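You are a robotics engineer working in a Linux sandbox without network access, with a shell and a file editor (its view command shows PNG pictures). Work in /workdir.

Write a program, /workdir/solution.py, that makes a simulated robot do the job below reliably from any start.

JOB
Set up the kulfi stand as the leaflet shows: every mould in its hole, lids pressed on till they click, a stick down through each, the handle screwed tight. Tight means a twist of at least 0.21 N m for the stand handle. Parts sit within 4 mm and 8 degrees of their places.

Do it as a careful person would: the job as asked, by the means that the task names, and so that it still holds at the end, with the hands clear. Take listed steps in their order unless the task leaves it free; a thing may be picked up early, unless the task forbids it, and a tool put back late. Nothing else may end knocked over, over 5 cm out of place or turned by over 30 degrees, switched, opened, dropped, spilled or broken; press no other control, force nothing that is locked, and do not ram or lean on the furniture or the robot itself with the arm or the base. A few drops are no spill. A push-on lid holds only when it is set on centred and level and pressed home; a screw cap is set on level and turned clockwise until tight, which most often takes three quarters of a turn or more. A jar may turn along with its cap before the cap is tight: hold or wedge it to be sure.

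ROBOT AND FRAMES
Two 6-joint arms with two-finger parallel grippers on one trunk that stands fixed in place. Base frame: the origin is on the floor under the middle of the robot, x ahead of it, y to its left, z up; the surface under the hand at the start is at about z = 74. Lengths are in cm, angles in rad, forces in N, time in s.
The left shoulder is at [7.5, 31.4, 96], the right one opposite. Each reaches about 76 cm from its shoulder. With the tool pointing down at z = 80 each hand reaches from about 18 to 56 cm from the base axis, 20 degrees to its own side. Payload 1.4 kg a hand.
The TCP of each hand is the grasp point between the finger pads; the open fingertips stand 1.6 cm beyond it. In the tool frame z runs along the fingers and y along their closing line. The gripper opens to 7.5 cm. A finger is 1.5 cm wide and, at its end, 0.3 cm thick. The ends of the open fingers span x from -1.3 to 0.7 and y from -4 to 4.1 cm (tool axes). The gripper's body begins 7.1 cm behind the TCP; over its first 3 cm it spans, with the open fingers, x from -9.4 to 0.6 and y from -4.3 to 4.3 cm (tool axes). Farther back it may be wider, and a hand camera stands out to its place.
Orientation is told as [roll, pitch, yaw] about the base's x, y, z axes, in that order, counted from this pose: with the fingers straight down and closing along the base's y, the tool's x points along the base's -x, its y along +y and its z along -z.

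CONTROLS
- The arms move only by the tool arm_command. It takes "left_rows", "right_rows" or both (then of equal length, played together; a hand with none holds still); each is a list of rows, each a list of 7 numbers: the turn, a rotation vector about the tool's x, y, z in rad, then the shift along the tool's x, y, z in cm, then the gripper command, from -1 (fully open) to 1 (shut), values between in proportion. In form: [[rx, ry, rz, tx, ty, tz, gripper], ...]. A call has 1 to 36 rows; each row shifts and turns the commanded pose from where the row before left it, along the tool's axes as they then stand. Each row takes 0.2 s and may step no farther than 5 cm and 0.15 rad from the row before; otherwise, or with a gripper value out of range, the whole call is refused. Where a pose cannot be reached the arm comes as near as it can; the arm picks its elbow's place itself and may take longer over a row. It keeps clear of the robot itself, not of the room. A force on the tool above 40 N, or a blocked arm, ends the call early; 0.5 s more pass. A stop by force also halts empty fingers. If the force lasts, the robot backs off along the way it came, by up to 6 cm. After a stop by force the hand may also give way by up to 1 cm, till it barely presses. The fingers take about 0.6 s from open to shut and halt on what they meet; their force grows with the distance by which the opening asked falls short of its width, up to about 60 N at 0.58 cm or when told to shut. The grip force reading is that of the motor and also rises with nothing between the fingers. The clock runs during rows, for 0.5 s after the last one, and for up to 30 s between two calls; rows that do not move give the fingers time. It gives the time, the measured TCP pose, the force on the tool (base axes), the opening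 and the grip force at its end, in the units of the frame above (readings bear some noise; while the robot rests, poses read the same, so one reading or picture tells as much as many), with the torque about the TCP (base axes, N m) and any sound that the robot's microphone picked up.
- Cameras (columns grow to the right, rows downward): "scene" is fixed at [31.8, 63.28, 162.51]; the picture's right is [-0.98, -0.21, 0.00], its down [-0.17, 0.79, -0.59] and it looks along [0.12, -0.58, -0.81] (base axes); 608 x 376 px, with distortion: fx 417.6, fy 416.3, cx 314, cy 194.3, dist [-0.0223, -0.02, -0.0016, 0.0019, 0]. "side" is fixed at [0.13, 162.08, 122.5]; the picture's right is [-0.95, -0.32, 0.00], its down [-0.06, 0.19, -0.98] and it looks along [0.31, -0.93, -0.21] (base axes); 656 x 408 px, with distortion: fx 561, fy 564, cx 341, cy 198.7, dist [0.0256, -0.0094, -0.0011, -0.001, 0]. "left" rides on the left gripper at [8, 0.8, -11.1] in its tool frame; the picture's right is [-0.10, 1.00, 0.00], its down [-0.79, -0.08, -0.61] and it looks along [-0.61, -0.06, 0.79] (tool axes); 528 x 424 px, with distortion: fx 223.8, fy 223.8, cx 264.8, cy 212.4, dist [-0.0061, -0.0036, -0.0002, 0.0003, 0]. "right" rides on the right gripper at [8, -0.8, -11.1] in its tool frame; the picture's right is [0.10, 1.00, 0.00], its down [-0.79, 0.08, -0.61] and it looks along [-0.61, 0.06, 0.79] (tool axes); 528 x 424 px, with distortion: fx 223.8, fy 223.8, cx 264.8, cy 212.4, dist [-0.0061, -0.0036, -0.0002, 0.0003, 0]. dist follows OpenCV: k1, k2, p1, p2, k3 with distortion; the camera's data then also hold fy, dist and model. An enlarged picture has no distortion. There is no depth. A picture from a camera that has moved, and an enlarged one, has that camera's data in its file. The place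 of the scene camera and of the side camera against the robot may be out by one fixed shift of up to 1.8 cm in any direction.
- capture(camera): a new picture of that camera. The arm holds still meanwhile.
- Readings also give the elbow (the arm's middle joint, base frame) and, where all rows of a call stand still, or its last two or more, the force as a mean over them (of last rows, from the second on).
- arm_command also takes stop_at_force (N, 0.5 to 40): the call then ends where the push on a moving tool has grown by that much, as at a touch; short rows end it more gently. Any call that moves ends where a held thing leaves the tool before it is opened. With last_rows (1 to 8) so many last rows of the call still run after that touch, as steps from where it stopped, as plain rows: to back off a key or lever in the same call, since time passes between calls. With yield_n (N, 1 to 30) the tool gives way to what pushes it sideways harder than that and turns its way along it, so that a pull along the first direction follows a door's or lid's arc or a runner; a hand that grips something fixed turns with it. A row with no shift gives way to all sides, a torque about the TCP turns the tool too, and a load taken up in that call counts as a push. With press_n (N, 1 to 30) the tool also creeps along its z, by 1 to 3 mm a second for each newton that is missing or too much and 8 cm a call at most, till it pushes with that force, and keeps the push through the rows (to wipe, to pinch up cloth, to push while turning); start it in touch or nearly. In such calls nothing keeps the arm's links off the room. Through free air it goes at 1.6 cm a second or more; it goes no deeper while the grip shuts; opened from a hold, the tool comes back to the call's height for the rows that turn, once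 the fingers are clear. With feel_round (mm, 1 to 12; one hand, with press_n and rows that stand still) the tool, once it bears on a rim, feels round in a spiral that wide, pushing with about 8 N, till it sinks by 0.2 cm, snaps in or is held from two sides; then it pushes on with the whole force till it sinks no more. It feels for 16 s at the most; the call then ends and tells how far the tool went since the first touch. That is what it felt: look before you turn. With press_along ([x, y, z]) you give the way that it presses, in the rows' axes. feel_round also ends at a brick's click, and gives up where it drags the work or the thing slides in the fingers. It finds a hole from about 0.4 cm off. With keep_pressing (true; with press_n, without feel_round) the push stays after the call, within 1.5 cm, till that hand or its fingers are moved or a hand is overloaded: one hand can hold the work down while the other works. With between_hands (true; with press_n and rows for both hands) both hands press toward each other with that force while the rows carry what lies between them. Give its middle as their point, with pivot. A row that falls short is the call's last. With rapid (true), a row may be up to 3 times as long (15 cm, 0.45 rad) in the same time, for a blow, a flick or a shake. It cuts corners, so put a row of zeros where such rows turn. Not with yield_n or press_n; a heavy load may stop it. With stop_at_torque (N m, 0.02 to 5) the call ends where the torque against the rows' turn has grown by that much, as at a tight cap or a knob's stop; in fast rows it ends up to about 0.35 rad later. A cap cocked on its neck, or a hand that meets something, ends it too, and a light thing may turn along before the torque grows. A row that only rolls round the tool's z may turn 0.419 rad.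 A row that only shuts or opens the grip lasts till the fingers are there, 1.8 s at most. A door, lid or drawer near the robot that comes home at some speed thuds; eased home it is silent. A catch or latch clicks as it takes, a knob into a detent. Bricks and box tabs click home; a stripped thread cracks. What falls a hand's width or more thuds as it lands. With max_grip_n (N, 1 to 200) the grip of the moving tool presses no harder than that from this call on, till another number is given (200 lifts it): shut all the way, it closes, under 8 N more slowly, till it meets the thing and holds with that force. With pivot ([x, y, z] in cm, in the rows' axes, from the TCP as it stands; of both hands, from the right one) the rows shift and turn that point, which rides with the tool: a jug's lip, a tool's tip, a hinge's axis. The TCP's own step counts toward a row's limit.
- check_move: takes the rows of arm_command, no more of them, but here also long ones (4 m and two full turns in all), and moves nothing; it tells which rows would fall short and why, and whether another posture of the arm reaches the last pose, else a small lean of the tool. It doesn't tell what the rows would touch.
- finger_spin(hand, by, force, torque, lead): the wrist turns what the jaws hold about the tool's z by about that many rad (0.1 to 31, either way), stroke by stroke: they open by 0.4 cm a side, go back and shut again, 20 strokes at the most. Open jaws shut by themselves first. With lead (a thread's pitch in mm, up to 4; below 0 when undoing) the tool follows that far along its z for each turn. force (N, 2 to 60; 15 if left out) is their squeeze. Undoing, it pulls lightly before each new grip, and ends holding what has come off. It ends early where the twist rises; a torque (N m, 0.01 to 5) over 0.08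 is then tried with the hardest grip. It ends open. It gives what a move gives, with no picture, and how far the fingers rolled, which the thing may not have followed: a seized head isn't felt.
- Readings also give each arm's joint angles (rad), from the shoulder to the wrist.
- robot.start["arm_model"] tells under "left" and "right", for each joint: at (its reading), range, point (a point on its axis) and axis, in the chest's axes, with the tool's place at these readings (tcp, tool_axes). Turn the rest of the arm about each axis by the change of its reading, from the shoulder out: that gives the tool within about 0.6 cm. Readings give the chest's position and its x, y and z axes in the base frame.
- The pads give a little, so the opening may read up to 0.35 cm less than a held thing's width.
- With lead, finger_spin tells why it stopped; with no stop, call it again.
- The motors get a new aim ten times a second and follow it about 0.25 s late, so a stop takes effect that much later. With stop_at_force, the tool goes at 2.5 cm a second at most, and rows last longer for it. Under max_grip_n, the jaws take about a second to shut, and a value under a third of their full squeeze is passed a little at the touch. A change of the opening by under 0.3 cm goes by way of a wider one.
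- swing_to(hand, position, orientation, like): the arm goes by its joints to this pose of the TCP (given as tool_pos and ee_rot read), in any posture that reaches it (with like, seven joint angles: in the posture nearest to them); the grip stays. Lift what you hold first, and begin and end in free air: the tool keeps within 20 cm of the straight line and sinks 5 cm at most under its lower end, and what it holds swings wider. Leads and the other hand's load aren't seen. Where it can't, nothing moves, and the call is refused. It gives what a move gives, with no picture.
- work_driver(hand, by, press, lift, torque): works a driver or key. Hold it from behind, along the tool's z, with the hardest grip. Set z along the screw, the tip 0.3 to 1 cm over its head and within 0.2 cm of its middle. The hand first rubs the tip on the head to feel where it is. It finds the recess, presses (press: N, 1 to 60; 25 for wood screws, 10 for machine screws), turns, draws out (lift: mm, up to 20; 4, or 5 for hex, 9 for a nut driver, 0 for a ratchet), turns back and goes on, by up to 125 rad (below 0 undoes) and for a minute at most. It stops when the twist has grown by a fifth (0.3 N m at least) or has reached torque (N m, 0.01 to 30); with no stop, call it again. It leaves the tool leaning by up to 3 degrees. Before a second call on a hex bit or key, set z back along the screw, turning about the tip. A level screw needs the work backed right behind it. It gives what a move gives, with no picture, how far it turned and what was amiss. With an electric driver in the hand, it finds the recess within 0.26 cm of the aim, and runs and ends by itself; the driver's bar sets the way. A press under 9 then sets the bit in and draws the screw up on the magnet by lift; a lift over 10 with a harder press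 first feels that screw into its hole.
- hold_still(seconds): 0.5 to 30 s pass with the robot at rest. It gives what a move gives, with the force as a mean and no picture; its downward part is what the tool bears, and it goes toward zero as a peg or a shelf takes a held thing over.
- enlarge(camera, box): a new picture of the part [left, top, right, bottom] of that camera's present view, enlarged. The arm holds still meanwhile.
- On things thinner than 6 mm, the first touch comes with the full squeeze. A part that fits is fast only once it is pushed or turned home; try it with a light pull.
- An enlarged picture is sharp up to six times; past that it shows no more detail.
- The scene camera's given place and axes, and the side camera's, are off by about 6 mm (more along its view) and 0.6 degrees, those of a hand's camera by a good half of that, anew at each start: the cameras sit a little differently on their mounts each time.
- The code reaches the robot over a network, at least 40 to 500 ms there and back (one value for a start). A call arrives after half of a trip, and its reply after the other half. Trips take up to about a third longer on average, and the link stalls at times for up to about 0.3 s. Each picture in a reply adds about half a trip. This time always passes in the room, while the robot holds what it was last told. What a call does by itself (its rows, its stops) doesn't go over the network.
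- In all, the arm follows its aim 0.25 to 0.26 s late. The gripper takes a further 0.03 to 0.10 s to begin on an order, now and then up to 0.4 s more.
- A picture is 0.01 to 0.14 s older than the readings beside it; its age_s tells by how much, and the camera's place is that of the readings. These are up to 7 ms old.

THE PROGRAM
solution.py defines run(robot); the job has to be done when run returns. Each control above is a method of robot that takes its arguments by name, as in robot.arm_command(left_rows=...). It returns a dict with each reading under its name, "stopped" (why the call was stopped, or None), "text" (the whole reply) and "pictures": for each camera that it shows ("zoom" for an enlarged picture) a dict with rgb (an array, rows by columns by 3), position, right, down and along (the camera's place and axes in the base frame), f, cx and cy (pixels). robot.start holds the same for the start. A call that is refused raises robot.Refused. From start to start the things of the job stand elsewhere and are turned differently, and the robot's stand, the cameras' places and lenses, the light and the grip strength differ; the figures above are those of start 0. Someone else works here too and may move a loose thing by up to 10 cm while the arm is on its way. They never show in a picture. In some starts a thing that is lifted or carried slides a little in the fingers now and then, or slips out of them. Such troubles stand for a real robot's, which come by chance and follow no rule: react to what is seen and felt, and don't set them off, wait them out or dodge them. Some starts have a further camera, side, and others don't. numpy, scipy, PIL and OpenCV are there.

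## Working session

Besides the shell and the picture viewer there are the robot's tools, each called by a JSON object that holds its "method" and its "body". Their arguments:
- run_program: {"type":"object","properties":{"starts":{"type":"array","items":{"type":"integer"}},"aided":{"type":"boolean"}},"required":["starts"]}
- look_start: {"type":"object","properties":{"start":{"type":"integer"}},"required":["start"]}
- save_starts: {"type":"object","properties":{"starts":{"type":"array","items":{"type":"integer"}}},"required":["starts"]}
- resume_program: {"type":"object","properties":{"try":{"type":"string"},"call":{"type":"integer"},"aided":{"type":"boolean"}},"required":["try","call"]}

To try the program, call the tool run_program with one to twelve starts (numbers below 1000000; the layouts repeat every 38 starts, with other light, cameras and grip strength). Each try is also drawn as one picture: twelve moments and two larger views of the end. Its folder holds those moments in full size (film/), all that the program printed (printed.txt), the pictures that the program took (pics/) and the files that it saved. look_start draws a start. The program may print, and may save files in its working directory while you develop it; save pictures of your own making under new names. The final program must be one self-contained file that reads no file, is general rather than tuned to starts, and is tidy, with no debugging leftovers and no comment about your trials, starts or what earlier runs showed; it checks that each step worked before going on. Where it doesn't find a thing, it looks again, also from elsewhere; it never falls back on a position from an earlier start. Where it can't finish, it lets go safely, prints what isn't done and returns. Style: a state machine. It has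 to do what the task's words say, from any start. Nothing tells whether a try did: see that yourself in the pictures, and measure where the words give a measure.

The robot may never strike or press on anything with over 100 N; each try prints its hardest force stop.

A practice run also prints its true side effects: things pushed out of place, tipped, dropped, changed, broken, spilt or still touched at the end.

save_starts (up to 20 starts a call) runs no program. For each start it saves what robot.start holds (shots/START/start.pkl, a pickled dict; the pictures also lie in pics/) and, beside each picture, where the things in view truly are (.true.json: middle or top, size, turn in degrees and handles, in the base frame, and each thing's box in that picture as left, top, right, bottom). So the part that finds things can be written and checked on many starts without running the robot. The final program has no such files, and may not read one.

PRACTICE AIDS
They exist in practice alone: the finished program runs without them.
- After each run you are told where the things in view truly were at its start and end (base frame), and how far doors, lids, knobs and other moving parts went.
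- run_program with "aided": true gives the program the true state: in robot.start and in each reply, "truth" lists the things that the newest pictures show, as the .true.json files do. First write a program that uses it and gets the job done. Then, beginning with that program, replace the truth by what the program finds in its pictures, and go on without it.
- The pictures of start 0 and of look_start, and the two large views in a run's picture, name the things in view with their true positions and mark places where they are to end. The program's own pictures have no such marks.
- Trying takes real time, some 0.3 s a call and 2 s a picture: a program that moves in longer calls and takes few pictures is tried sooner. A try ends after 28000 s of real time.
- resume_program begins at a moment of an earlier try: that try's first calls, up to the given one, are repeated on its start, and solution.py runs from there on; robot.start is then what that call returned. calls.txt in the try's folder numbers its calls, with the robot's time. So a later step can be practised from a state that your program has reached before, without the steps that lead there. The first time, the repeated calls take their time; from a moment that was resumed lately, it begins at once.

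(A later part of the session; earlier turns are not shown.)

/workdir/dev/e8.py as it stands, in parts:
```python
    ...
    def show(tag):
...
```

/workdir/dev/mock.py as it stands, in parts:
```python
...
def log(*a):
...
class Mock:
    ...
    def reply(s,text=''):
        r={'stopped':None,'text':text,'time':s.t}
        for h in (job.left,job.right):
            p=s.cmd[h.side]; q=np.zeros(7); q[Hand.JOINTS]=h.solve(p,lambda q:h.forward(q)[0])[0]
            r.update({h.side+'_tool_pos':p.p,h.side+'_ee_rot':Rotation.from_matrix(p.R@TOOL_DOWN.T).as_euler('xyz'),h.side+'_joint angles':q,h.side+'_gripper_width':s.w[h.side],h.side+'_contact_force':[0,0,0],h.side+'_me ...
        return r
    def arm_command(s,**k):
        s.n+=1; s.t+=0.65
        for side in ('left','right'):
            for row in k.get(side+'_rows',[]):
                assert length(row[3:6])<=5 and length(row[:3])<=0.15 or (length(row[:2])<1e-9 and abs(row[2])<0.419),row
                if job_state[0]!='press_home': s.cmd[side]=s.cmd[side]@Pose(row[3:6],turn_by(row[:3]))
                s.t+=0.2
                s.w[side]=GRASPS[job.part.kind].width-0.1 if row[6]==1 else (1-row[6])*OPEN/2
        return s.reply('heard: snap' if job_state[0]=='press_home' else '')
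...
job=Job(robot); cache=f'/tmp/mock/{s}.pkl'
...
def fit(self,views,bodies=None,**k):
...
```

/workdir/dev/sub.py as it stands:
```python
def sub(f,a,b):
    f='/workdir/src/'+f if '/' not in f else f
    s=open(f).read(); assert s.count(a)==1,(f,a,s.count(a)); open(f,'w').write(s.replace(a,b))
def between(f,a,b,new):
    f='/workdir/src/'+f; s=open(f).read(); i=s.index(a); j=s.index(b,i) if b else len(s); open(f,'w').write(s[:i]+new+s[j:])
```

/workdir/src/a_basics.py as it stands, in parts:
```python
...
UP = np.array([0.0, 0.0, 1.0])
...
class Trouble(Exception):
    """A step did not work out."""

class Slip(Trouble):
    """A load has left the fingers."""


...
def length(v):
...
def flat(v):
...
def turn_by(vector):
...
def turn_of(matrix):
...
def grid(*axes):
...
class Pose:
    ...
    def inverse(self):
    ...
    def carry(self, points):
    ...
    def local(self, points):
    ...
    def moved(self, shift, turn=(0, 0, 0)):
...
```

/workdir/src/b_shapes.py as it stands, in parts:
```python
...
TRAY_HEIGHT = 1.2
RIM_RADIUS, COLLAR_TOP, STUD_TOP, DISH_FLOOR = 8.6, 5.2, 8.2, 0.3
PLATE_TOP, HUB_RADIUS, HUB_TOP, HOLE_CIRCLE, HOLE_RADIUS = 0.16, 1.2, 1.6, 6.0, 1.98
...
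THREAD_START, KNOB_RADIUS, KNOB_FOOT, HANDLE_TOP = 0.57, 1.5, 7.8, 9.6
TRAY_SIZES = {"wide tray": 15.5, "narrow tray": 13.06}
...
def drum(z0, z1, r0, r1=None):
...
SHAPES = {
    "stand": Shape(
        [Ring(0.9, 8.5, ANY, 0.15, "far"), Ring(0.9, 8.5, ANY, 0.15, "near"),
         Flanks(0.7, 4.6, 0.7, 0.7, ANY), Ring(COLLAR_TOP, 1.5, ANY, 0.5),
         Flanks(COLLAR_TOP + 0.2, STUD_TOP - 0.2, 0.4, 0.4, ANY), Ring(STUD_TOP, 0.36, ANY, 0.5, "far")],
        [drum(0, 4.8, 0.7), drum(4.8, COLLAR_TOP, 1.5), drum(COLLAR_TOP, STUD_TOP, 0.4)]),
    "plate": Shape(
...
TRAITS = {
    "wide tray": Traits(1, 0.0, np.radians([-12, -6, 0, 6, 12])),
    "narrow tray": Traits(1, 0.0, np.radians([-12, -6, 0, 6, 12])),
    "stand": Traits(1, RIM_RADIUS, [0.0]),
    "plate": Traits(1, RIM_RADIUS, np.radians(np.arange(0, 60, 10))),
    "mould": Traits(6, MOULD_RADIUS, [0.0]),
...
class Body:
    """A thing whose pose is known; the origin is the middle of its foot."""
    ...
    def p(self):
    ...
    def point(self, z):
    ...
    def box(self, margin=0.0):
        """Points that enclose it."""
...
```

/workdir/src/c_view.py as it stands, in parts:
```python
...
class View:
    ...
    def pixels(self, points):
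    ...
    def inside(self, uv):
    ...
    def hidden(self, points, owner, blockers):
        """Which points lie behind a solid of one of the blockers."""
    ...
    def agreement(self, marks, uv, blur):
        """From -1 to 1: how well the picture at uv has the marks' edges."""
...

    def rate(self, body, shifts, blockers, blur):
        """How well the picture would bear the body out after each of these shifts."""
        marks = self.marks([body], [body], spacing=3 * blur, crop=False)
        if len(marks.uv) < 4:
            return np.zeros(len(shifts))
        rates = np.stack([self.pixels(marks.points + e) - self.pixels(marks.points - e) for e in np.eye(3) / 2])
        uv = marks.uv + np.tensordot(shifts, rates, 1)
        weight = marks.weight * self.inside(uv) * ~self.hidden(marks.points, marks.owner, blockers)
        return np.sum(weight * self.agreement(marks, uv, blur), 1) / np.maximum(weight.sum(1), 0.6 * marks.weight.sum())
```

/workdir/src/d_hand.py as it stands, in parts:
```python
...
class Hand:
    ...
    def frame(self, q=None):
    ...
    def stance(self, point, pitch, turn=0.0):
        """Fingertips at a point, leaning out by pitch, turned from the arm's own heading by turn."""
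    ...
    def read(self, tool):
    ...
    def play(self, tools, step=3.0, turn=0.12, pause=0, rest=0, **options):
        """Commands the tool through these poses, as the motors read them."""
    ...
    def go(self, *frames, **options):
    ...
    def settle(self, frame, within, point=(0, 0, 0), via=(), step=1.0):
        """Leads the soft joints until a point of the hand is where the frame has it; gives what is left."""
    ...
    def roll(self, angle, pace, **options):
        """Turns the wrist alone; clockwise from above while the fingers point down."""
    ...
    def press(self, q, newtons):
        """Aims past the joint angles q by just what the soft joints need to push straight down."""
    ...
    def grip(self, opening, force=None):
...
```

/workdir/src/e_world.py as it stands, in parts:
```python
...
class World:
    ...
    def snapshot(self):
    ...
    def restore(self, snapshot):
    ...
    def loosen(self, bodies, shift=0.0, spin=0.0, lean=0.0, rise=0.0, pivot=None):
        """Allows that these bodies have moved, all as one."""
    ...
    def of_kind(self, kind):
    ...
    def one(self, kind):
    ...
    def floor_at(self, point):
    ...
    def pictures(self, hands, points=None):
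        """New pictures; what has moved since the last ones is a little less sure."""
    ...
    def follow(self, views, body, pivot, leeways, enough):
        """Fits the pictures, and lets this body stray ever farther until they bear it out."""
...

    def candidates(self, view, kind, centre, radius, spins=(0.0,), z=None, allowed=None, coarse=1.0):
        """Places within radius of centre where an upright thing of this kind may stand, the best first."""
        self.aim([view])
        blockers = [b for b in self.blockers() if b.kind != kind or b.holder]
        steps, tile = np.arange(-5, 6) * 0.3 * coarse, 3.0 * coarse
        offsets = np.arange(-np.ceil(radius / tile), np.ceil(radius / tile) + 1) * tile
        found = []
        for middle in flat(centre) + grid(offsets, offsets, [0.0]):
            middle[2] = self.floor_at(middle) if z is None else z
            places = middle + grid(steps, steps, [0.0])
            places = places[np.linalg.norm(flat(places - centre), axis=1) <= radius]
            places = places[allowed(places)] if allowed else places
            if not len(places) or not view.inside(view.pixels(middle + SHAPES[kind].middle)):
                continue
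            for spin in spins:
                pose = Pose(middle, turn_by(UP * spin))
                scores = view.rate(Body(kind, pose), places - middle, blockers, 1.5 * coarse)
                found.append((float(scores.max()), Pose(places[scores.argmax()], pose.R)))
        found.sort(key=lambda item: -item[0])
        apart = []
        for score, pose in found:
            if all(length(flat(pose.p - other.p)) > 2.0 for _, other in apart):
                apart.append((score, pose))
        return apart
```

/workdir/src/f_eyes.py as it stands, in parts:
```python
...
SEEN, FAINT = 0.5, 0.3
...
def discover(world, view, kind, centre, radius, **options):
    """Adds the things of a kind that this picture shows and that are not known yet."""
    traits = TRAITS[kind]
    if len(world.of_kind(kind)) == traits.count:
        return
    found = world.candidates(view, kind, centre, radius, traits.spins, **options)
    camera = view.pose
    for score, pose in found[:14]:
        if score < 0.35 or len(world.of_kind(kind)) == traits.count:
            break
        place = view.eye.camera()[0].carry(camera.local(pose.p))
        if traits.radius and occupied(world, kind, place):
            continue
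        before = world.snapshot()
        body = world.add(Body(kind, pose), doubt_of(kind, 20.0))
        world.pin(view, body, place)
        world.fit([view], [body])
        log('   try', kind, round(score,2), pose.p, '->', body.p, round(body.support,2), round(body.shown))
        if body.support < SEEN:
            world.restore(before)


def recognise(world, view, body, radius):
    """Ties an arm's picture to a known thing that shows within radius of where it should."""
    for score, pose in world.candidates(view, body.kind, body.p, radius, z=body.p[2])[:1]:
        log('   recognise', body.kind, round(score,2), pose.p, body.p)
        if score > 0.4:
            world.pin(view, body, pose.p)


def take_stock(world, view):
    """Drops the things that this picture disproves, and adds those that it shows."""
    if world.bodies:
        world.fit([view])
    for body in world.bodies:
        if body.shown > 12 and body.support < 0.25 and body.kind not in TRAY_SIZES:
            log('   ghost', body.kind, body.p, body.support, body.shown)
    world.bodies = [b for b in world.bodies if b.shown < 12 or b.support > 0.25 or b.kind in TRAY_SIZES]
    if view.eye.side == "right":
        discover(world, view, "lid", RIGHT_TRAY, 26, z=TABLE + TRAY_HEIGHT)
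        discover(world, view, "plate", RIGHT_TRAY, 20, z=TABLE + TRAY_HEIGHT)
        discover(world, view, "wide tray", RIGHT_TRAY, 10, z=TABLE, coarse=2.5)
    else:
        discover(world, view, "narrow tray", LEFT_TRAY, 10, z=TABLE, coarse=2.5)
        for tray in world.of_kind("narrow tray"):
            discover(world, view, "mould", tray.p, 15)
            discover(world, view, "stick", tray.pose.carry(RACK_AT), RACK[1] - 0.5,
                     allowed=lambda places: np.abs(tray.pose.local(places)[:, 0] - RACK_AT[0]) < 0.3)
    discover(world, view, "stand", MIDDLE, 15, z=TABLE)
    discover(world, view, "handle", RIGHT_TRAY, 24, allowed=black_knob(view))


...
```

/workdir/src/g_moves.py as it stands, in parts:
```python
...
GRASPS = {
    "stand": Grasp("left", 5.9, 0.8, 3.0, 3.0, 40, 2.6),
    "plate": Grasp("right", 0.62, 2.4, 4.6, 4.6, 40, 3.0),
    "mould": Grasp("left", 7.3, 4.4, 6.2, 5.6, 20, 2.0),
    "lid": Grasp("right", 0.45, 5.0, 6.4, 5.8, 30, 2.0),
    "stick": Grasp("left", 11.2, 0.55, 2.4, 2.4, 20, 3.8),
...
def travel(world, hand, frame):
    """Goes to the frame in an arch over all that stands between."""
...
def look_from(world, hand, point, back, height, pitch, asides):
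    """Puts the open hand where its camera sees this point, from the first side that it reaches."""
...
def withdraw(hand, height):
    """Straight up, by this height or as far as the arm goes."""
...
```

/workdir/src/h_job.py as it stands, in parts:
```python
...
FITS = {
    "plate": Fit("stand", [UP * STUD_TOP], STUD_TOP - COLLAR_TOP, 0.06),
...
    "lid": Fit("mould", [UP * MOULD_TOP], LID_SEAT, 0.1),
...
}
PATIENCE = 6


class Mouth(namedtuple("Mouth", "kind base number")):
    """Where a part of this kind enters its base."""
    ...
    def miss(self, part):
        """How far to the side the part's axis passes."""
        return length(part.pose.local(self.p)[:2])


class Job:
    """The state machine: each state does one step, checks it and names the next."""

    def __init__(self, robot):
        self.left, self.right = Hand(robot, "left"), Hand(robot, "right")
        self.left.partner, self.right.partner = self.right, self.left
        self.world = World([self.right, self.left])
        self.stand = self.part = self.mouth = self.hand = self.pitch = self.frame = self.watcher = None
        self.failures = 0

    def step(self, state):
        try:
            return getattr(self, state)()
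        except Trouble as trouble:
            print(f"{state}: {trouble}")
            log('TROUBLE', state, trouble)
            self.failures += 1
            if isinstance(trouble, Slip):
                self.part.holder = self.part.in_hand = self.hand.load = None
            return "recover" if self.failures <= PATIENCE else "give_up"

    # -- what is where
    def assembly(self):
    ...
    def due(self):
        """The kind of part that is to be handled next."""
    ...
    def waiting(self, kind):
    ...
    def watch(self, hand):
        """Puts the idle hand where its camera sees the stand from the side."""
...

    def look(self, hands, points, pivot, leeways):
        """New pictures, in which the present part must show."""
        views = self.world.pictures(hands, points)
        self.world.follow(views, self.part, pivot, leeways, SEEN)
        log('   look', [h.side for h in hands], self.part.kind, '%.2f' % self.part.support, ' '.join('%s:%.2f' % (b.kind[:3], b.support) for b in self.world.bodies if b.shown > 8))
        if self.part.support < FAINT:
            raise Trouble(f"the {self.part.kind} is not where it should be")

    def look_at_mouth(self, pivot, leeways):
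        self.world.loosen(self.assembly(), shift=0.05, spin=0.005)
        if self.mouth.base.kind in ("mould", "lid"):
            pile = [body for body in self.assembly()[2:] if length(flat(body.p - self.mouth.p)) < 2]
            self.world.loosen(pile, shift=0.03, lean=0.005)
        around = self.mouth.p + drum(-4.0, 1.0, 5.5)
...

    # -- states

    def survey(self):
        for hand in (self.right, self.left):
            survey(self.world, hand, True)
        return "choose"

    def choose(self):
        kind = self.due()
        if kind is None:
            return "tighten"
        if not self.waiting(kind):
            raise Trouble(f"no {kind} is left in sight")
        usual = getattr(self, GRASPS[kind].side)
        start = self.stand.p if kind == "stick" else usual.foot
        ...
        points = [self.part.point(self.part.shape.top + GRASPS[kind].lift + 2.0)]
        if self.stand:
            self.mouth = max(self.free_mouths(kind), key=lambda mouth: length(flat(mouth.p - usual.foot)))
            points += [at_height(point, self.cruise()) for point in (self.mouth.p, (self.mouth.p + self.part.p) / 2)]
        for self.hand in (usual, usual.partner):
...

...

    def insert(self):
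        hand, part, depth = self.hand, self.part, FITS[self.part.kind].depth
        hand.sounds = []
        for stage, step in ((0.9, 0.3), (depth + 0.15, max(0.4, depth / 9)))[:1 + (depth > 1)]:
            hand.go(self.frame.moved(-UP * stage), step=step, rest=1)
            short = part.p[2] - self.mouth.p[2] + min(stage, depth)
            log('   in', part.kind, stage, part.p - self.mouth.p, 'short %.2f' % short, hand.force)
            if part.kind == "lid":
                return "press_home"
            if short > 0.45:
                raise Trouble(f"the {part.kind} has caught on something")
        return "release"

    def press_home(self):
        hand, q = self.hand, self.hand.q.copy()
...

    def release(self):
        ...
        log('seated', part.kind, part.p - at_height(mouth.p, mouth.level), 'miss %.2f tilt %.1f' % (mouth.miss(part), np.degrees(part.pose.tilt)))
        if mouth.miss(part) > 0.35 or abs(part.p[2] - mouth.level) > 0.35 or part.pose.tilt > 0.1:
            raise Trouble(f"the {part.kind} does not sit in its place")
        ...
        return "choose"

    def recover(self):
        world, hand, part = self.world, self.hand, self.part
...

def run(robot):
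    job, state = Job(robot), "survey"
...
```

```bash
cd /workdir && python - <<'E'
import sys; sys.path.insert(0,'dev')
from sub import *
# group-capable rating and candidates
between('c_view.py','    def rate(self',None,'''    def rate(self, bodies, shifts, blockers, blur):
        """How well the picture would bear these bodies out after each of the shifts."""
        marks = self.marks(bodies, bodies, spacing=3 * blur, crop=False)
        if len(marks.uv) < 4:
            return np.zeros(len(shifts))
        rates = np.stack([self.pixels(marks.points + e) - self.pixels(marks.points - e) for e in np.eye(3) / 2])
        uv = marks.uv + np.tensordot(shifts, rates, 1)
        weight = marks.weight * self.inside(uv) * ~self.hidden(marks.points, marks.owner, blockers)
        return np.sum(weight * self.agreement(marks, uv, blur), 1) / np.maximum(weight.sum(1), 0.6 * marks.weight.sum())
''')
between('e_world.py','    def candidates(self',None,'''    def candidates(self, view, figure, centre, radius, spins=(0.0,), z=None, allowed=None, coarse=1.0, ignore=()):
        """Poses within radius of centre at which a figure, a list of (kind, pose), may stand; the best first."""
        self.aim([view])
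        blockers = [b for b in self.blockers() if b.holder or b.kind != figure[0][0] and b not in ignore]
        steps, tile = np.arange(-5, 6) * 0.3 * coarse, 3.0 * coarse
        offsets = np.arange(-np.ceil(radius / tile), np.ceil(radius / tile) + 1) * tile
        found = []
        for middle in flat(centre) + grid(offsets, offsets, [0.0]):
            middle[2] = self.floor_at(middle) if z is None else z
            places = middle + grid(steps, steps, [0.0])
            places = places[np.linalg.norm(flat(places - centre), axis=1) <= radius]
            places = places[allowed(places)] if allowed else places
            if not len(places) or not view.inside(view.pixels(middle + figure[0][1].carry(SHAPES[figure[0][0]].middle))):
                continue
            for spin in spins:
                pose = Pose(middle, turn_by(UP * spin))
                bodies = [Body(kind, pose @ place) for kind, place in figure]
                scores = view.rate(bodies, places - middle, blockers, 1.5 * coarse)
                found.append((float(scores.max()), Pose(places[scores.argmax()], pose.R)))
        found.sort(key=lambda item: -item[0])
        apart = []
        for score, pose in found:
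            if all(length(flat(pose.p - other.p)) > 2.0 for _, other in apart):
                apart.append((score, pose))
        return apart
''')
sub('f_eyes.py','world.candidates(view, kind, centre,','world.candidates(view, [(kind, Pose())], centre,')
sub('f_eyes.py','world.candidates(view, body.kind, body.p,','world.candidates(view, [(body.kind, Pose())], body.p,')
sub('f_eyes.py','def take_stock(','''def mean_support(bodies):
    return sum(body.support * body.shown for body in bodies) / max(sum(body.shown for body in bodies), 1e-6)


def regain(world, views, group, radius):
    """Finds a group of things again that has been shifted or turned as a whole."""
    origin = Pose(group[0].p)
    figure = [(body.kind, origin.inverse() @ body.pose) for body in group]
    spins = np.radians(np.arange(-30, 30, 6)) if len(group) > 1 else [0.0]
    for score, pose in world.candidates(views[0], figure, origin.p, radius, spins, z=origin.p[2], ignore=group)[:3]:
        before = world.snapshot()
        for body, (_, place) in zip(group, figure):
            body.pose = pose @ place
        world.loosen(group, shift=0.3, spin=0.05)
        world.fit(views)
        log('   regain', round(score, 2), pose.p, turn_of(pose.R), mean_support(group))
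        if mean_support(group) > SEEN:
            return True
        world.restore(before)
    return False


def take_stock(''')
between('h_job.py','    def look_at_mouth(','    # -- states','''    def look_at_stand(self, pivot, leeways):
        """Pictures from both hands, in which the stand and the present part must show."""
        world, group = self.world, self.assembly()
        world.loosen(group, shift=0.05, spin=0.01)
        if self.part.kind in ("lid", "stick"):
            pile = [body for body in group[2:] if length(flat(body.p - self.mouth.p)) < 2]
            world.loosen(pile, shift=0.03, lean=0.005)
        points = np.r_[self.mouth.p + drum(-4.0, 1.0, 5.5), self.part.box(0.7)]
        self.look([self.hand, self.hand.partner], points, pivot, leeways, group)

''')
between('h_job.py','    def look(self','    def look_at_stand(','''    def look(self, hands, points, pivot, leeways, group=()):
        """New pictures, in which the present part, and the group of things if given, must show."""
        world, before = self.world, None
        views = world.pictures(hands, points)
        before = world.snapshot()
        world.follow(views, self.part, pivot, leeways, SEEN)
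        log('   look', [h.side for h in hands], self.part.kind, '%.2f group %.2f' % (self.part.support, mean_support(group)), ' '.join('%s:%.2f' % (b.kind[:3], b.support) for b in self.world.bodies if b.shown > 8))
        if group and mean_support(group) < FAINT:
            world.restore(before)
            raise StandMoved("the stand is not where it was")
        if self.part.support < FAINT:
            world.restore(before)
            raise Trouble(f"the {self.part.kind} is not where it should be")

'''.replace("world, before = self.world, None","world = self.world"))
sub('a_basics.py','class Slip(Trouble):','''class StandMoved(Trouble):
    """The stand does not show where it was."""


class Slip(Trouble):''')
s=open('src/h_job.py').read().replace('look_at_mouth','look_at_stand'); open('src/h_job.py','w').write(s)
sub('h_job.py','''            return "recover" if self.failures <= PATIENCE else "give_up"
''','''            if self.failures > PATIENCE:
                return "give_up"
            return "find_stand" if isinstance(trouble, StandMoved) else "recover"
''')
sub('h_job.py','return "tighten"','return "reach_knob"')
sub('h_job.py','''        if not self.waiting(kind):
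            raise Trouble(f"no {kind} is left in sight")
''','''        if not self.waiting(kind):
            return "survey"
''')
between('h_job.py','    def survey(self):','    def choose(','''    def survey(self):
        self.surveys += 1
        if self.surveys > PATIENCE:
            return "give_up"
        self.watcher = None
        for hand in (self.right, self.left):
            survey(self.world, hand, self.surveys == 1)
        return "choose" if all(self.world.of_kind(kind) for kind in TRAY_SIZES) else "survey"

''')
sub('h_job.py','        self.failures = 0\n\n    def step','        self.failures = self.surveys = self.strokes = 0\n        self.origin, self.twist = None, 0.0\n\n    def step')
sub('h_job.py','''        if self.stand:
            self.watch(hand.partner)
''','''        self.origin = part.p
        if self.stand:
            self.watch(hand.partner)
''')
between('h_job.py','    def insert(self):','    def press_home(','''    def insert(self):
        hand, part, depth = self.hand, self.part, FITS[self.part.kind].depth
        hand.sounds = []
        stages = [(1.2, 0.35, 0.3)] + [(depth + 0.4, depth - 0.45, max(0.4, depth / 9))] * (depth > 1.2)
        for aim, least, step in stages:
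            hand.go(self.frame.moved(-UP * aim), step=step, rest=1)
            log('   in', part.kind, round(aim, 2), part.p - self.mouth.p, hand.force)
            if self.mouth.p[2] - part.p[2] < least and part.kind != "lid":
                raise Trouble(f"the {part.kind} has caught on something")
        return "press_home" if part.kind == "lid" else "release"

''')
between('h_job.py','    def recover(self):','def run(robot)','''    def knob(self):
        """The left hand's frame on the handle's knob, with the wrist wound back for a stroke."""
        return self.left.stance(self.part.point(KNOB_FOOT + 0.2), 0.0, STROKE / 2)

    def reach_knob(self):
        self.hand, self.part = self.left, self.world.one("handle")
        self.mouth = self.part.mouth
        self.watch(self.right)
        self.hand.opening = GRASPS["handle"].opening
        travel(self.world, self.hand, self.knob().moved(UP * 3.4))
        return "screw"

    def screw(self):
        """One stroke. The hand pushes down meanwhile, so that the table keeps the stand from turning along."""
        hand, handle, grasp = self.hand, self.part, GRASPS["handle"]
        self.strokes += 1
        if self.strokes > MOST_STROKES:
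            return "give_up"
        self.world.loosen([handle], rise=0.1)
        self.look_at_stand(handle.p, [0.03])
        gap = handle.p[2] - self.world.one("plate").point(HUB_TOP)[2]
        if hand.settle(self.knob(), 0.12) > 0.5:
            raise Trouble("the fingers did not get down to the knob")
        hand.grip(0.0, 50)
        if abs(hand.width - grasp.width) > 0.5:
            raise Trouble("the fingers did not close on the knob")
        end = hand.q[5] - STROKE
        hand.press(hand.q, 15 if self.strokes > 1 else 4)
        reply = hand.roll(STROKE, 0.4 if gap > 0.25 else 0.15, stop_at_torque=0.15)
        log('stroke', self.strokes, 'gap %.2f' % gap, hand.q[5].round(2), hand.width, hand.force, hand.torque)
        if reply["stopped"] or hand.torque[2] > 0.2:
            self.twist = self.draw_tight(end - 0.12)
        hand.play([hand.reading], step=0.8)
        hand.grip(grasp.opening)
        if self.twist >= TWIST_ENOUGH:
            withdraw(hand, 5.0)
            return "check"
        hand.roll(hand.q[5] - end - STROKE, 0.41)
        return "screw"

    def draw_tight(self, end):
        """Turns on in small steps under a hard push, and gives the twist that the thread has borne."""
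        hand, twists = self.hand, [0.0]
        hand.press(hand.q, 26)
        while len(twists) < 14 and hand.q[5] > end and twists[-1] < TWIST_AIM:
            hand.roll(0.05, 0.03)
            twists.append(hand.torque[2])
            log('   tight', hand.q[5].round(3), hand.force, hand.torque)
            if len(twists) > 4 and max(twists) < 0.13:
                break
        return float(np.mean(twists[-2:]))

    def check(self):
        """Looks the finished stand over, with both hands clear of it."""
        world, group = self.world, self.assembly()
        self.watch(self.left)
        world.loosen(group, shift=0.2, spin=0.05)
        world.loosen([self.part], rise=0.1)
        views = world.pictures([self.left, self.right], self.stand.p + drum(0, 17, 9.5))
        world.fit(views)
        if mean_support(group) < SEEN:
            regain(world, views, group, 3.0)
        for part in group[1:]:
            level = world.one("plate").point(HUB_TOP)[2] if part.kind == "handle" else part.mouth.level
            log('final', part.kind, 'miss %.2f dz %.2f tilt %.1f support %.2f (%d)' % (part.mouth.miss(part), part.p[2] - level, np.degrees(part.pose.tilt), part.support, part.shown))
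            if part.shown > 20 and part.support < FAINT or not part.mouth.holds(part, level):
                print(f"not sure that a {part.kind} sits in its place")
        print(f"the stand is set up; the handle bore a twist of {self.twist:.2f} N m")
        return "done"

    def free_hand(self):
        """Brings the working hand up and clear, and open unless it carries something."""
        hand = self.hand
        hand.play([hand.reading], step=0.8)
        if hand.load:
            withdraw(hand, max(self.mouth.p[2] + 1.8 - self.part.p[2], 0.0) if self.mouth else 0.0)
        else:
            hand.grip(max(hand.opening, GRASPS[self.part.kind].release) if hand.width > 0.2 else 0.0)
            withdraw(hand, 4.0)

    def find_stand(self):
        world, hand = self.world, self.hand.partner
        self.free_hand()
        self.watcher = None
        for aside in np.roll([0, 20, -20], self.failures - 1):
            if look_from(world, hand, self.stand.p, 20.0, 99.0, 25, [aside]):
                if regain(world, world.pictures([hand]), self.assembly(), 12.0):
                    break
        self.watch(hand)
        return "aim" if self.hand.load else "recover"

    def recover(self):
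        """Tries again with a load that is still held; otherwise looks for the part afresh."""
        world, hand, part = self.world, self.hand, self.part
        if hand is None or part is None:
            return "survey"
        self.free_hand()
        if hand.load:
            return "aim" if self.stand else "set_down_stand"
        if part.mouth or part is self.stand:
            return "choose"
        if part in world.bodies:
            world.bodies.remove(part)
        for place in (self.origin, part.p)[:1 + (length(flat(part.p - self.origin)) > 6)]:
            for aside in np.roll([0, 25, -25], self.failures - 1):
                if len(world.of_kind(part.kind)) < TRAITS[part.kind].count \\
                        and look_from(world, hand, place, 14.0, 96.0, 18, [aside]):
                    view, = world.pictures([hand])
                    world.fit([view])
                    discover(world, view, part.kind, place, 13.0)
        return "choose"

    def give_up(self):
        print("not done:", self.due())
        return "done"


''')
sub('h_job.py','''        return length(part.pose.local(self.p)[:2])
''','''        return length(part.pose.local(self.p)[:2])

    def holds(self, part, level):
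        return self.miss(part) < 0.35 and abs(part.p[2] - level) < 0.35 and part.pose.tilt < 0.1
''')
sub('h_job.py','if mouth.miss(part) > 0.35 or abs(part.p[2] - mouth.level) > 0.35 or part.pose.tilt > 0.1:','if not mouth.holds(part, mouth.level):')
sub('h_job.py','PATIENCE = 6\n','PATIENCE = 6\nSTROKE, MOST_STROKES = 3.6, 22\nTWIST_AIM, TWIST_ENOUGH = 0.45, 0.32\n')
sub('b_shapes.py','8.6, 5.2, 8.2, 0.3','8.6, 5.3, 8.2, 0.3')
sub('b_shapes.py','[drum(0, 4.8, 0.7), drum(4.8,','[drum(0, 4.8, 0.7), drum(4.8,')
s=open('dev/mock.py').read()
s=s.replace("if job_state[0]!='press_home': s.cmd","if job_state[0]!='press_home' and not (job_state[0]=='screw' and row[6]==1 and length(row[3:6])>1e-6): s.cmd").replace("h.side+'_ft_torque':[0,0,0]","h.side+'_ft_torque':[0,0,0.5*(job.strokes>10)]")
open('dev/mock.py','w').write(s)
E
export OMP_NUM_THREADS=1; python dev/mock.py 12 2>&1 | tail -4; python dev/t2.py 0 | tail -1; python dev/build.py
```

```text
not done: None
12 calls 597 pics 187 time 754 due None
mean [-0.98  0.17 -0.  ] max dev [0.09 0.18 0.03] [1, 1, 1, 1, 6, 6, 6, 1] [ 60.24 -10.38  75.2 ] 4.6084911823272705
1547 lines
```

```bash
cd /workdir && python - <<'E'
import sys; sys.path.insert(0,'dev')
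from sub import *
sub('h_job.py','end = hand.q[5] - STROKE\n','start, end = hand.q[5], hand.limits[5, 0] + 0.35\n')
sub('h_job.py','hand.roll(STROKE, 0.4','hand.roll(start - end, 0.4')
sub('h_job.py','self.draw_tight(end - 0.12)','self.draw_tight(end - 0.15)')
sub('h_job.py','hand.roll(hand.q[5] - end - STROKE, 0.41)','hand.roll(hand.q[5] - start, 0.41)')
sub('h_job.py','return float(np.mean(twists[-2:]))','return twists[-1]')
sub('h_job.py','0.0, STROKE / 2)','0.0, WOUND_BACK)')
sub('h_job.py','STROKE, MOST_STROKES = 3.6, 22','WOUND_BACK, MOST_STROKES = 1.8, 22')
E
export OMP_NUM_THREADS=1; python dev/mock.py 12 2>&1 | tail -2; python -c "
import pickle;s=pickle.load(open('shots/3/start.pkl','rb'));print(s['arm_model']['left']['range'])"; python dev/build.py
```

```text
the stand is set up; the handle bore a twist of 0.50 N m
12 calls 479 pics 167 time 571 due None
[[-2.58309, 3.01942], [-1.53589, 2.05949], [0.0, 0.0], [0.03491, 3.05433], [-1.53589, 1.53589], [0.03491, 3.10669], [-2.05949, 2.05949]]
1547 lines
```

```bash
cd /workdir && ls && wc -l src/*.py solution.py && cat src/h_job.py
```

```text
dev
pics
runs
shots
solution.py
src
start0
   110 src/a_basics.py
   210 src/b_shapes.py
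   129 src/c_view.py
   204 src/d_hand.py
   203 src/e_world.py
   137 src/f_eyes.py
   124 src/g_moves.py
   355 src/h_job.py
  1546 solution.py
  3018 total


# ---------------------------------------------------------------- the job

# In the leaflet's order: the part that has the mouths, where they are, how deep the part goes, how true the aim must be.
Fit = namedtuple("Fit", "base mouths depth within")
FITS = {
    "plate": Fit("stand", [UP * STUD_TOP], STUD_TOP - COLLAR_TOP, 0.06),
    "mould": Fit("plate", HOLES + UP * PLATE_TOP, COLLAR_TOP + PLATE_TOP - DISH_FLOOR, 0.2),
    "lid": Fit("mould", [UP * MOULD_TOP], LID_SEAT, 0.1),
    "stick": Fit("lid", [UP * LID_TOP], MOULD_TOP - LID_SEAT + LID_TOP - MOULD_FLOOR, 0.06),
    "handle": Fit("stand", [UP * STUD_TOP], THREAD_START, 0.06),
}
PATIENCE = 6
WOUND_BACK, MOST_STROKES = 1.8, 22
TWIST_AIM, TWIST_ENOUGH = 0.45, 0.32


class Mouth(namedtuple("Mouth", "kind base number")):
    """Where a part of this kind enters its base."""

    @property
    def p(self):
        return self.base.pose.carry(FITS[self.kind].mouths[self.number])

    @property
    def level(self):
        return self.p[2] - FITS[self.kind].depth

    def miss(self, part):
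        """How far to the side the part's axis passes."""
        return length(part.pose.local(self.p)[:2])

    def holds(self, part, level):
        return self.miss(part) < 0.35 and abs(part.p[2] - level) < 0.35 and part.pose.tilt < 0.1


class Job:
    """The state machine: each state does one step, checks it and names the next."""

    def __init__(self, robot):
        self.left, self.right = Hand(robot, "left"), Hand(robot, "right")
        self.left.partner, self.right.partner = self.right, self.left
        self.world = World([self.right, self.left])
        self.stand = self.part = self.mouth = self.hand = self.pitch = self.frame = self.watcher = None
        self.failures = self.surveys = self.strokes = 0
        self.origin, self.twist = None, 0.0

    def step(self, state):
        try:
            return getattr(self, state)()
        except Trouble as trouble:
            print(f"{state}: {trouble}")
            log('TROUBLE', state, trouble)
            self.failures += 1
            if isinstance(trouble, Slip):
                self.part.holder = self.part.in_hand = self.hand.load = None
            if self.failures > PATIENCE:
                return "give_up"
            return "find_stand" if isinstance(trouble, StandMoved) else "recover"

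    # -- what is where

    def assembly(self):
        return [self.stand] + [body for body in self.world.bodies if body.mouth]

    def free_mouths(self, kind):
        taken = [body.mouth for body in self.assembly()]
        mouths = [Mouth(kind, base, number) for base in self.assembly() if base.kind == FITS[kind].base
                  for number in range(len(FITS[kind].mouths))]
        return [mouth for mouth in mouths if mouth not in taken]

    def due(self):
        """The kind of part that is to be handled next."""
        return next((kind for kind in FITS if self.free_mouths(kind)), None) if self.stand else "stand"

    def waiting(self, kind):
        return [body for body in self.world.of_kind(kind) if not body.mouth]

    def cruise(self):
        """How high the fingertips must be to bring the present part over the stand."""
        return max(body.point(body.shape.top)[2] for body in self.assembly()) + GRASPS[self.part.kind].height + 2.2

    def work_place(self):
        """Between the trays and near their front edge, where both hands reach all holes."""
        corners = [self.world.one(kind).pose.carry(TRAY_SIZES[kind] * np.array([-1, side, 0]))
                   for kind, side in (("wide tray", 1), ("narrow tray", -1))]
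        return np.array([np.clip(min(c[0] for c in corners) + 8.0, 37.0, 40.0), np.mean(corners, 0)[1] - 0.8, TABLE])

    # -- looking

    def watch(self, hand):
        """Puts the idle hand where its camera sees the stand from the side."""
        if self.watcher is not hand:
            asides = np.array([15, 25, 35, 45]) * -np.sign(hand.foot[1])
            if not look_from(self.world, hand, self.stand.p, 22.0, 96.0, 40, asides):
                raise Trouble(f"the {hand.side} hand finds no place to watch from")
            self.watcher = hand

    def look(self, hands, points, pivot, leeways, group=()):
        """New pictures, in which the present part, and the group of things if given, must show."""
        world = self.world
        views = world.pictures(hands, points)
        before = world.snapshot()
        world.follow(views, self.part, pivot, leeways, SEEN)
        log('   look', [h.side for h in hands], self.part.kind, '%.2f group %.2f' % (self.part.support, mean_support(group)), ' '.join('%s:%.2f' % (b.kind[:3], b.support) for b in self.world.bodies if b.shown > 8))
        if group and mean_support(group) < FAINT:
            world.restore(before)
            raise StandMoved("the stand is not where it was")
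        if self.part.support < FAINT:
            world.restore(before)
            raise Trouble(f"the {self.part.kind} is not where it should be")

    def look_at_stand(self, pivot, leeways):
        """Pictures from both hands, in which the stand and the present part must show."""
        world, group = self.world, self.assembly()
        world.loosen(group, shift=0.05, spin=0.01)
        if self.part.kind in ("lid", "stick"):
            pile = [body for body in group[2:] if length(flat(body.p - self.mouth.p)) < 2]
            world.loosen(pile, shift=0.03, lean=0.005)
        points = np.r_[self.mouth.p + drum(-4.0, 1.0, 5.5), self.part.box(0.7)]
        self.look([self.hand, self.hand.partner], points, pivot, leeways, group)

    # -- states

    def survey(self):
        self.surveys += 1
        if self.surveys > PATIENCE:
            return "give_up"
        self.watcher = None
        for hand in (self.right, self.left):
            survey(self.world, hand, self.surveys == 1)
        return "choose" if all(self.world.of_kind(kind) for kind in TRAY_SIZES) else "survey"

    def choose(self):
        kind = self.due()
        if kind is None:
            return "reach_knob"
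        if not self.waiting(kind):
            return "survey"
        usual = getattr(self, GRASPS[kind].side)
        start = self.stand.p if kind == "stick" else usual.foot
        self.part = min(self.waiting(kind), key=lambda body: length(flat(body.p - start)))
        points = [self.part.point(self.part.shape.top + GRASPS[kind].lift + 2.0)]
        if self.stand:
            self.mouth = max(self.free_mouths(kind), key=lambda mouth: length(flat(mouth.p - usual.foot)))
            points += [at_height(point, self.cruise()) for point in (self.mouth.p, (self.mouth.p + self.part.p) / 2)]
        for self.hand in (usual, usual.partner):
            self.pitch = least_pitch(self.hand, *points)
            if self.pitch:
                log('choose', kind, self.part.p, self.hand.side, np.degrees(self.pitch))
                return "pick"
        raise Trouble(f"the {kind} is out of reach")

    def pick(self):
        world, hand, part, grasp = self.world, self.hand, self.part, GRASPS[self.part.kind]
        self.origin = part.p
        if self.stand:
            self.watch(hand.partner)
        hover = UP * (part.shape.top - grasp.height + 2.0)
        R = roomy_stance(world, hand, part.point(grasp.height), self.pitch, grasp.opening, [part], grasp.lift + 2.5).R
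        hand.opening = grasp.opening
        travel(world, hand, Pose(part.point(grasp.height) + hover, R))
        world.loosen([part], shift=0.15)
        self.look([hand], part.box(1.5), part.p, [0.0])
        frame = Pose(part.point(grasp.height), R)
        if hand.settle(frame, 0.12, via=[frame.moved(hover)]) > 0.5:
            raise Trouble(f"the fingers did not get down to the {part.kind}")
        take_hold(world, hand, part)
        hand.go(frame.moved(UP * grasp.lift), step=1.0)
        return "aim" if self.stand else "set_down_stand"

    def set_down_stand(self):
        world, hand, stand, place = self.world, self.hand, self.part, self.work_place()
        R = hand.frame().R
        hand.go(frame_for(hand, R, place + UP * 2.6), step=2.0, rest=1)
        self.look([hand], stand.box(1.0), hand.frame().p, [0.0, 0.5])
        hand.lead = np.zeros(6)
        hand.go(frame_for(hand, R, place - UP * 0.1), step=0.4, rest=1)
        let_go(world, hand, TABLE)
        self.look([hand], stand.box(1.0), stand.p, [0.0, 0.5])
        log('stand', stand.p, place)
        self.stand, self.failures = stand, 0
        return "choose"

    def aim(self):
        """Brings the load just over its mouth, upright, by what both cameras show."""
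        world, hand, part, mouth = self.world, self.hand, self.part, self.mouth
        grasp, fit = GRASPS[part.kind], FITS[part.kind]
        seated = at_height(mouth.p, mouth.level + grasp.height)
        R = roomy_stance(world, hand, seated, self.pitch, grasp.release, [part, mouth.base], self.cruise() - seated[2]).R
        travel(world, hand, frame_for(hand, R, mouth.p + UP * 1.8))
        for look in range(5):
            self.look_at_stand(hand.frame().p, [0.03, 0.5] if look else [0.15, 0.6])
            log('   aim', part.kind, part.p - mouth.p, 'tilt %.1f' % np.degrees(part.pose.tilt), 'in hand', part.in_hand.inverse().p)
            self.frame = frame_for(hand, R, mouth.p)
            near = look and mouth.miss(part) < 0.3 and part.pose.tilt < 0.03
            if not near or mouth.miss(part) > fit.within:
                hand.settle(self.frame.moved(UP * 0.4), fit.within if near else 0.2, part.in_hand.p, step=0.7)
            if near:
                return "insert"
        raise Trouble(f"the {part.kind} does not come to rest over its place")

    def insert(self):
        hand, part, depth = self.hand, self.part, FITS[self.part.kind].depth
        hand.sounds = []
        stages = [(1.2, 0.35, 0.3)] + [(depth + 0.4, depth - 0.45, max(0.4, depth / 9))] * (depth > 1.2)
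        for aim, least, step in stages:
            hand.go(self.frame.moved(-UP * aim), step=step, rest=1)
            log('   in', part.kind, round(aim, 2), part.p - self.mouth.p, hand.force)
            if self.mouth.p[2] - part.p[2] < least and part.kind != "lid":
                raise Trouble(f"the {part.kind} has caught on something")
        return "press_home" if part.kind == "lid" else "release"

    def press_home(self):
        hand, q = self.hand, self.hand.q.copy()
        for newtons in (8, 14, 20):
            hand.press(q, newtons)
            log('   press', newtons, self.part.p - self.mouth.p, hand.force)
            if any("snap" in sound or "click" in sound for sound in hand.sounds):
                hand.press(q, 1.0)
                return "release"
        raise Trouble("the lid does not click")

    def release(self):
        part, mouth = self.part, self.mouth
        let_go(self.world, self.hand, mouth.level)
        self.look_at_stand(part.p, [0.1, 0.5])
        log('seated', part.kind, part.p - at_height(mouth.p, mouth.level), 'miss %.2f tilt %.1f' % (mouth.miss(part), np.degrees(part.pose.tilt)))
        if not mouth.holds(part, mouth.level):
            raise Trouble(f"the {part.kind} does not sit in its place")
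        part.mouth, self.failures = mouth, 0
        return "choose"

    def knob(self):
        """The left hand's frame on the handle's knob, with the wrist wound back for a stroke."""
        return self.left.stance(self.part.point(KNOB_FOOT + 0.2), 0.0, WOUND_BACK)

    def reach_knob(self):
        self.hand, self.part = self.left, self.world.one("handle")
        self.mouth = self.part.mouth
        self.watch(self.right)
        self.hand.opening = GRASPS["handle"].opening
        travel(self.world, self.hand, self.knob().moved(UP * 3.4))
        return "screw"

    def screw(self):
        """One stroke. The hand pushes down meanwhile, so that the table keeps the stand from turning along."""
        hand, handle, grasp = self.hand, self.part, GRASPS["handle"]
        self.strokes += 1
        if self.strokes > MOST_STROKES:
            return "give_up"
        self.world.loosen([handle], rise=0.1)
        self.look_at_stand(handle.p, [0.03])
        gap = handle.p[2] - self.world.one("plate").point(HUB_TOP)[2]
        if hand.settle(self.knob(), 0.12) > 0.5:
            raise Trouble("the fingers did not get down to the knob")
        hand.grip(0.0, 50)
        if abs(hand.width - grasp.width) > 0.5:
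            raise Trouble("the fingers did not close on the knob")
        start, end = hand.q[5], hand.limits[5, 0] + 0.35
        hand.press(hand.q, 15 if self.strokes > 1 else 4)
        reply = hand.roll(start - end, 0.4 if gap > 0.25 else 0.15, stop_at_torque=0.15)
        log('stroke', self.strokes, 'gap %.2f' % gap, hand.q[5].round(2), hand.width, hand.force, hand.torque)
        if reply["stopped"] or hand.torque[2] > 0.2:
            self.twist = self.draw_tight(end - 0.15)
        hand.play([hand.reading], step=0.8)
        hand.grip(grasp.opening)
        if self.twist >= TWIST_ENOUGH:
            withdraw(hand, 5.0)
            return "check"
        hand.roll(hand.q[5] - start, 0.41)
        return "screw"

    def draw_tight(self, end):
        """Turns on in small steps under a hard push, and gives the twist that the thread has borne."""
        hand, twists = self.hand, [0.0]
        hand.press(hand.q, 26)
        while len(twists) < 14 and hand.q[5] > end and twists[-1] < TWIST_AIM:
            hand.roll(0.05, 0.03)
            twists.append(hand.torque[2])
            log('   tight', hand.q[5].round(3), hand.force, hand.torque)
            if len(twists) > 4 and max(twists) < 0.13:
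                break
        return twists[-1]

    def check(self):
        """Looks the finished stand over, with both hands clear of it."""
        world, group = self.world, self.assembly()
        self.watch(self.left)
        world.loosen(group, shift=0.2, spin=0.05)
        world.loosen([self.part], rise=0.1)
        views = world.pictures([self.left, self.right], self.stand.p + drum(0, 17, 9.5))
        world.fit(views)
        if mean_support(group) < SEEN:
            regain(world, views, group, 3.0)
        for part in group[1:]:
            level = world.one("plate").point(HUB_TOP)[2] if part.kind == "handle" else part.mouth.level
            log('final', part.kind, 'miss %.2f dz %.2f tilt %.1f support %.2f (%d)' % (part.mouth.miss(part), part.p[2] - level, np.degrees(part.pose.tilt), part.support, part.shown))
            if part.shown > 20 and part.support < FAINT or not part.mouth.holds(part, level):
                print(f"not sure that a {part.kind} sits in its place")
        print(f"the stand is set up; the handle bore a twist of {self.twist:.2f} N m")
        return "done"

    def free_hand(self):
        """Brings the working hand up and clear, and open unless it carries something."""
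        hand = self.hand
        hand.play([hand.reading], step=0.8)
        if hand.load:
            withdraw(hand, max(self.mouth.p[2] + 1.8 - self.part.p[2], 0.0) if self.mouth else 0.0)
        else:
            hand.grip(max(hand.opening, GRASPS[self.part.kind].release) if hand.width > 0.2 else 0.0)
            withdraw(hand, 4.0)

    def find_stand(self):
        world, hand = self.world, self.hand.partner
        self.free_hand()
        self.watcher = None
        for aside in np.roll([0, 20, -20], self.failures - 1):
            if look_from(world, hand, self.stand.p, 20.0, 99.0, 25, [aside]):
                if regain(world, world.pictures([hand]), self.assembly(), 12.0):
                    break
        self.watch(hand)
        return "aim" if self.hand.load else "recover"

    def recover(self):
        """Tries again with a load that is still held; otherwise looks for the part afresh."""
        world, hand, part = self.world, self.hand, self.part
        if hand is None or part is None:
            return "survey"
        self.free_hand()
        if hand.load:
            return "aim" if self.stand else "set_down_stand"
        if part.mouth or part is self.stand:
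            return "choose"
        if part in world.bodies:
            world.bodies.remove(part)
        for place in (self.origin, part.p)[:1 + (length(flat(part.p - self.origin)) > 6)]:
            for aside in np.roll([0, 25, -25], self.failures - 1):
                if len(world.of_kind(part.kind)) < TRAITS[part.kind].count \
                        and look_from(world, hand, place, 14.0, 96.0, 18, [aside]):
                    view, = world.pictures([hand])
                    world.fit([view])
                    discover(world, view, part.kind, place, 13.0)
        return "choose"

    def give_up(self):
        print("not done:", self.due())
        return "done"


def run(robot):
    job, state = Job(robot), "survey"
    while state != "done":
        state = job.step(state)
```

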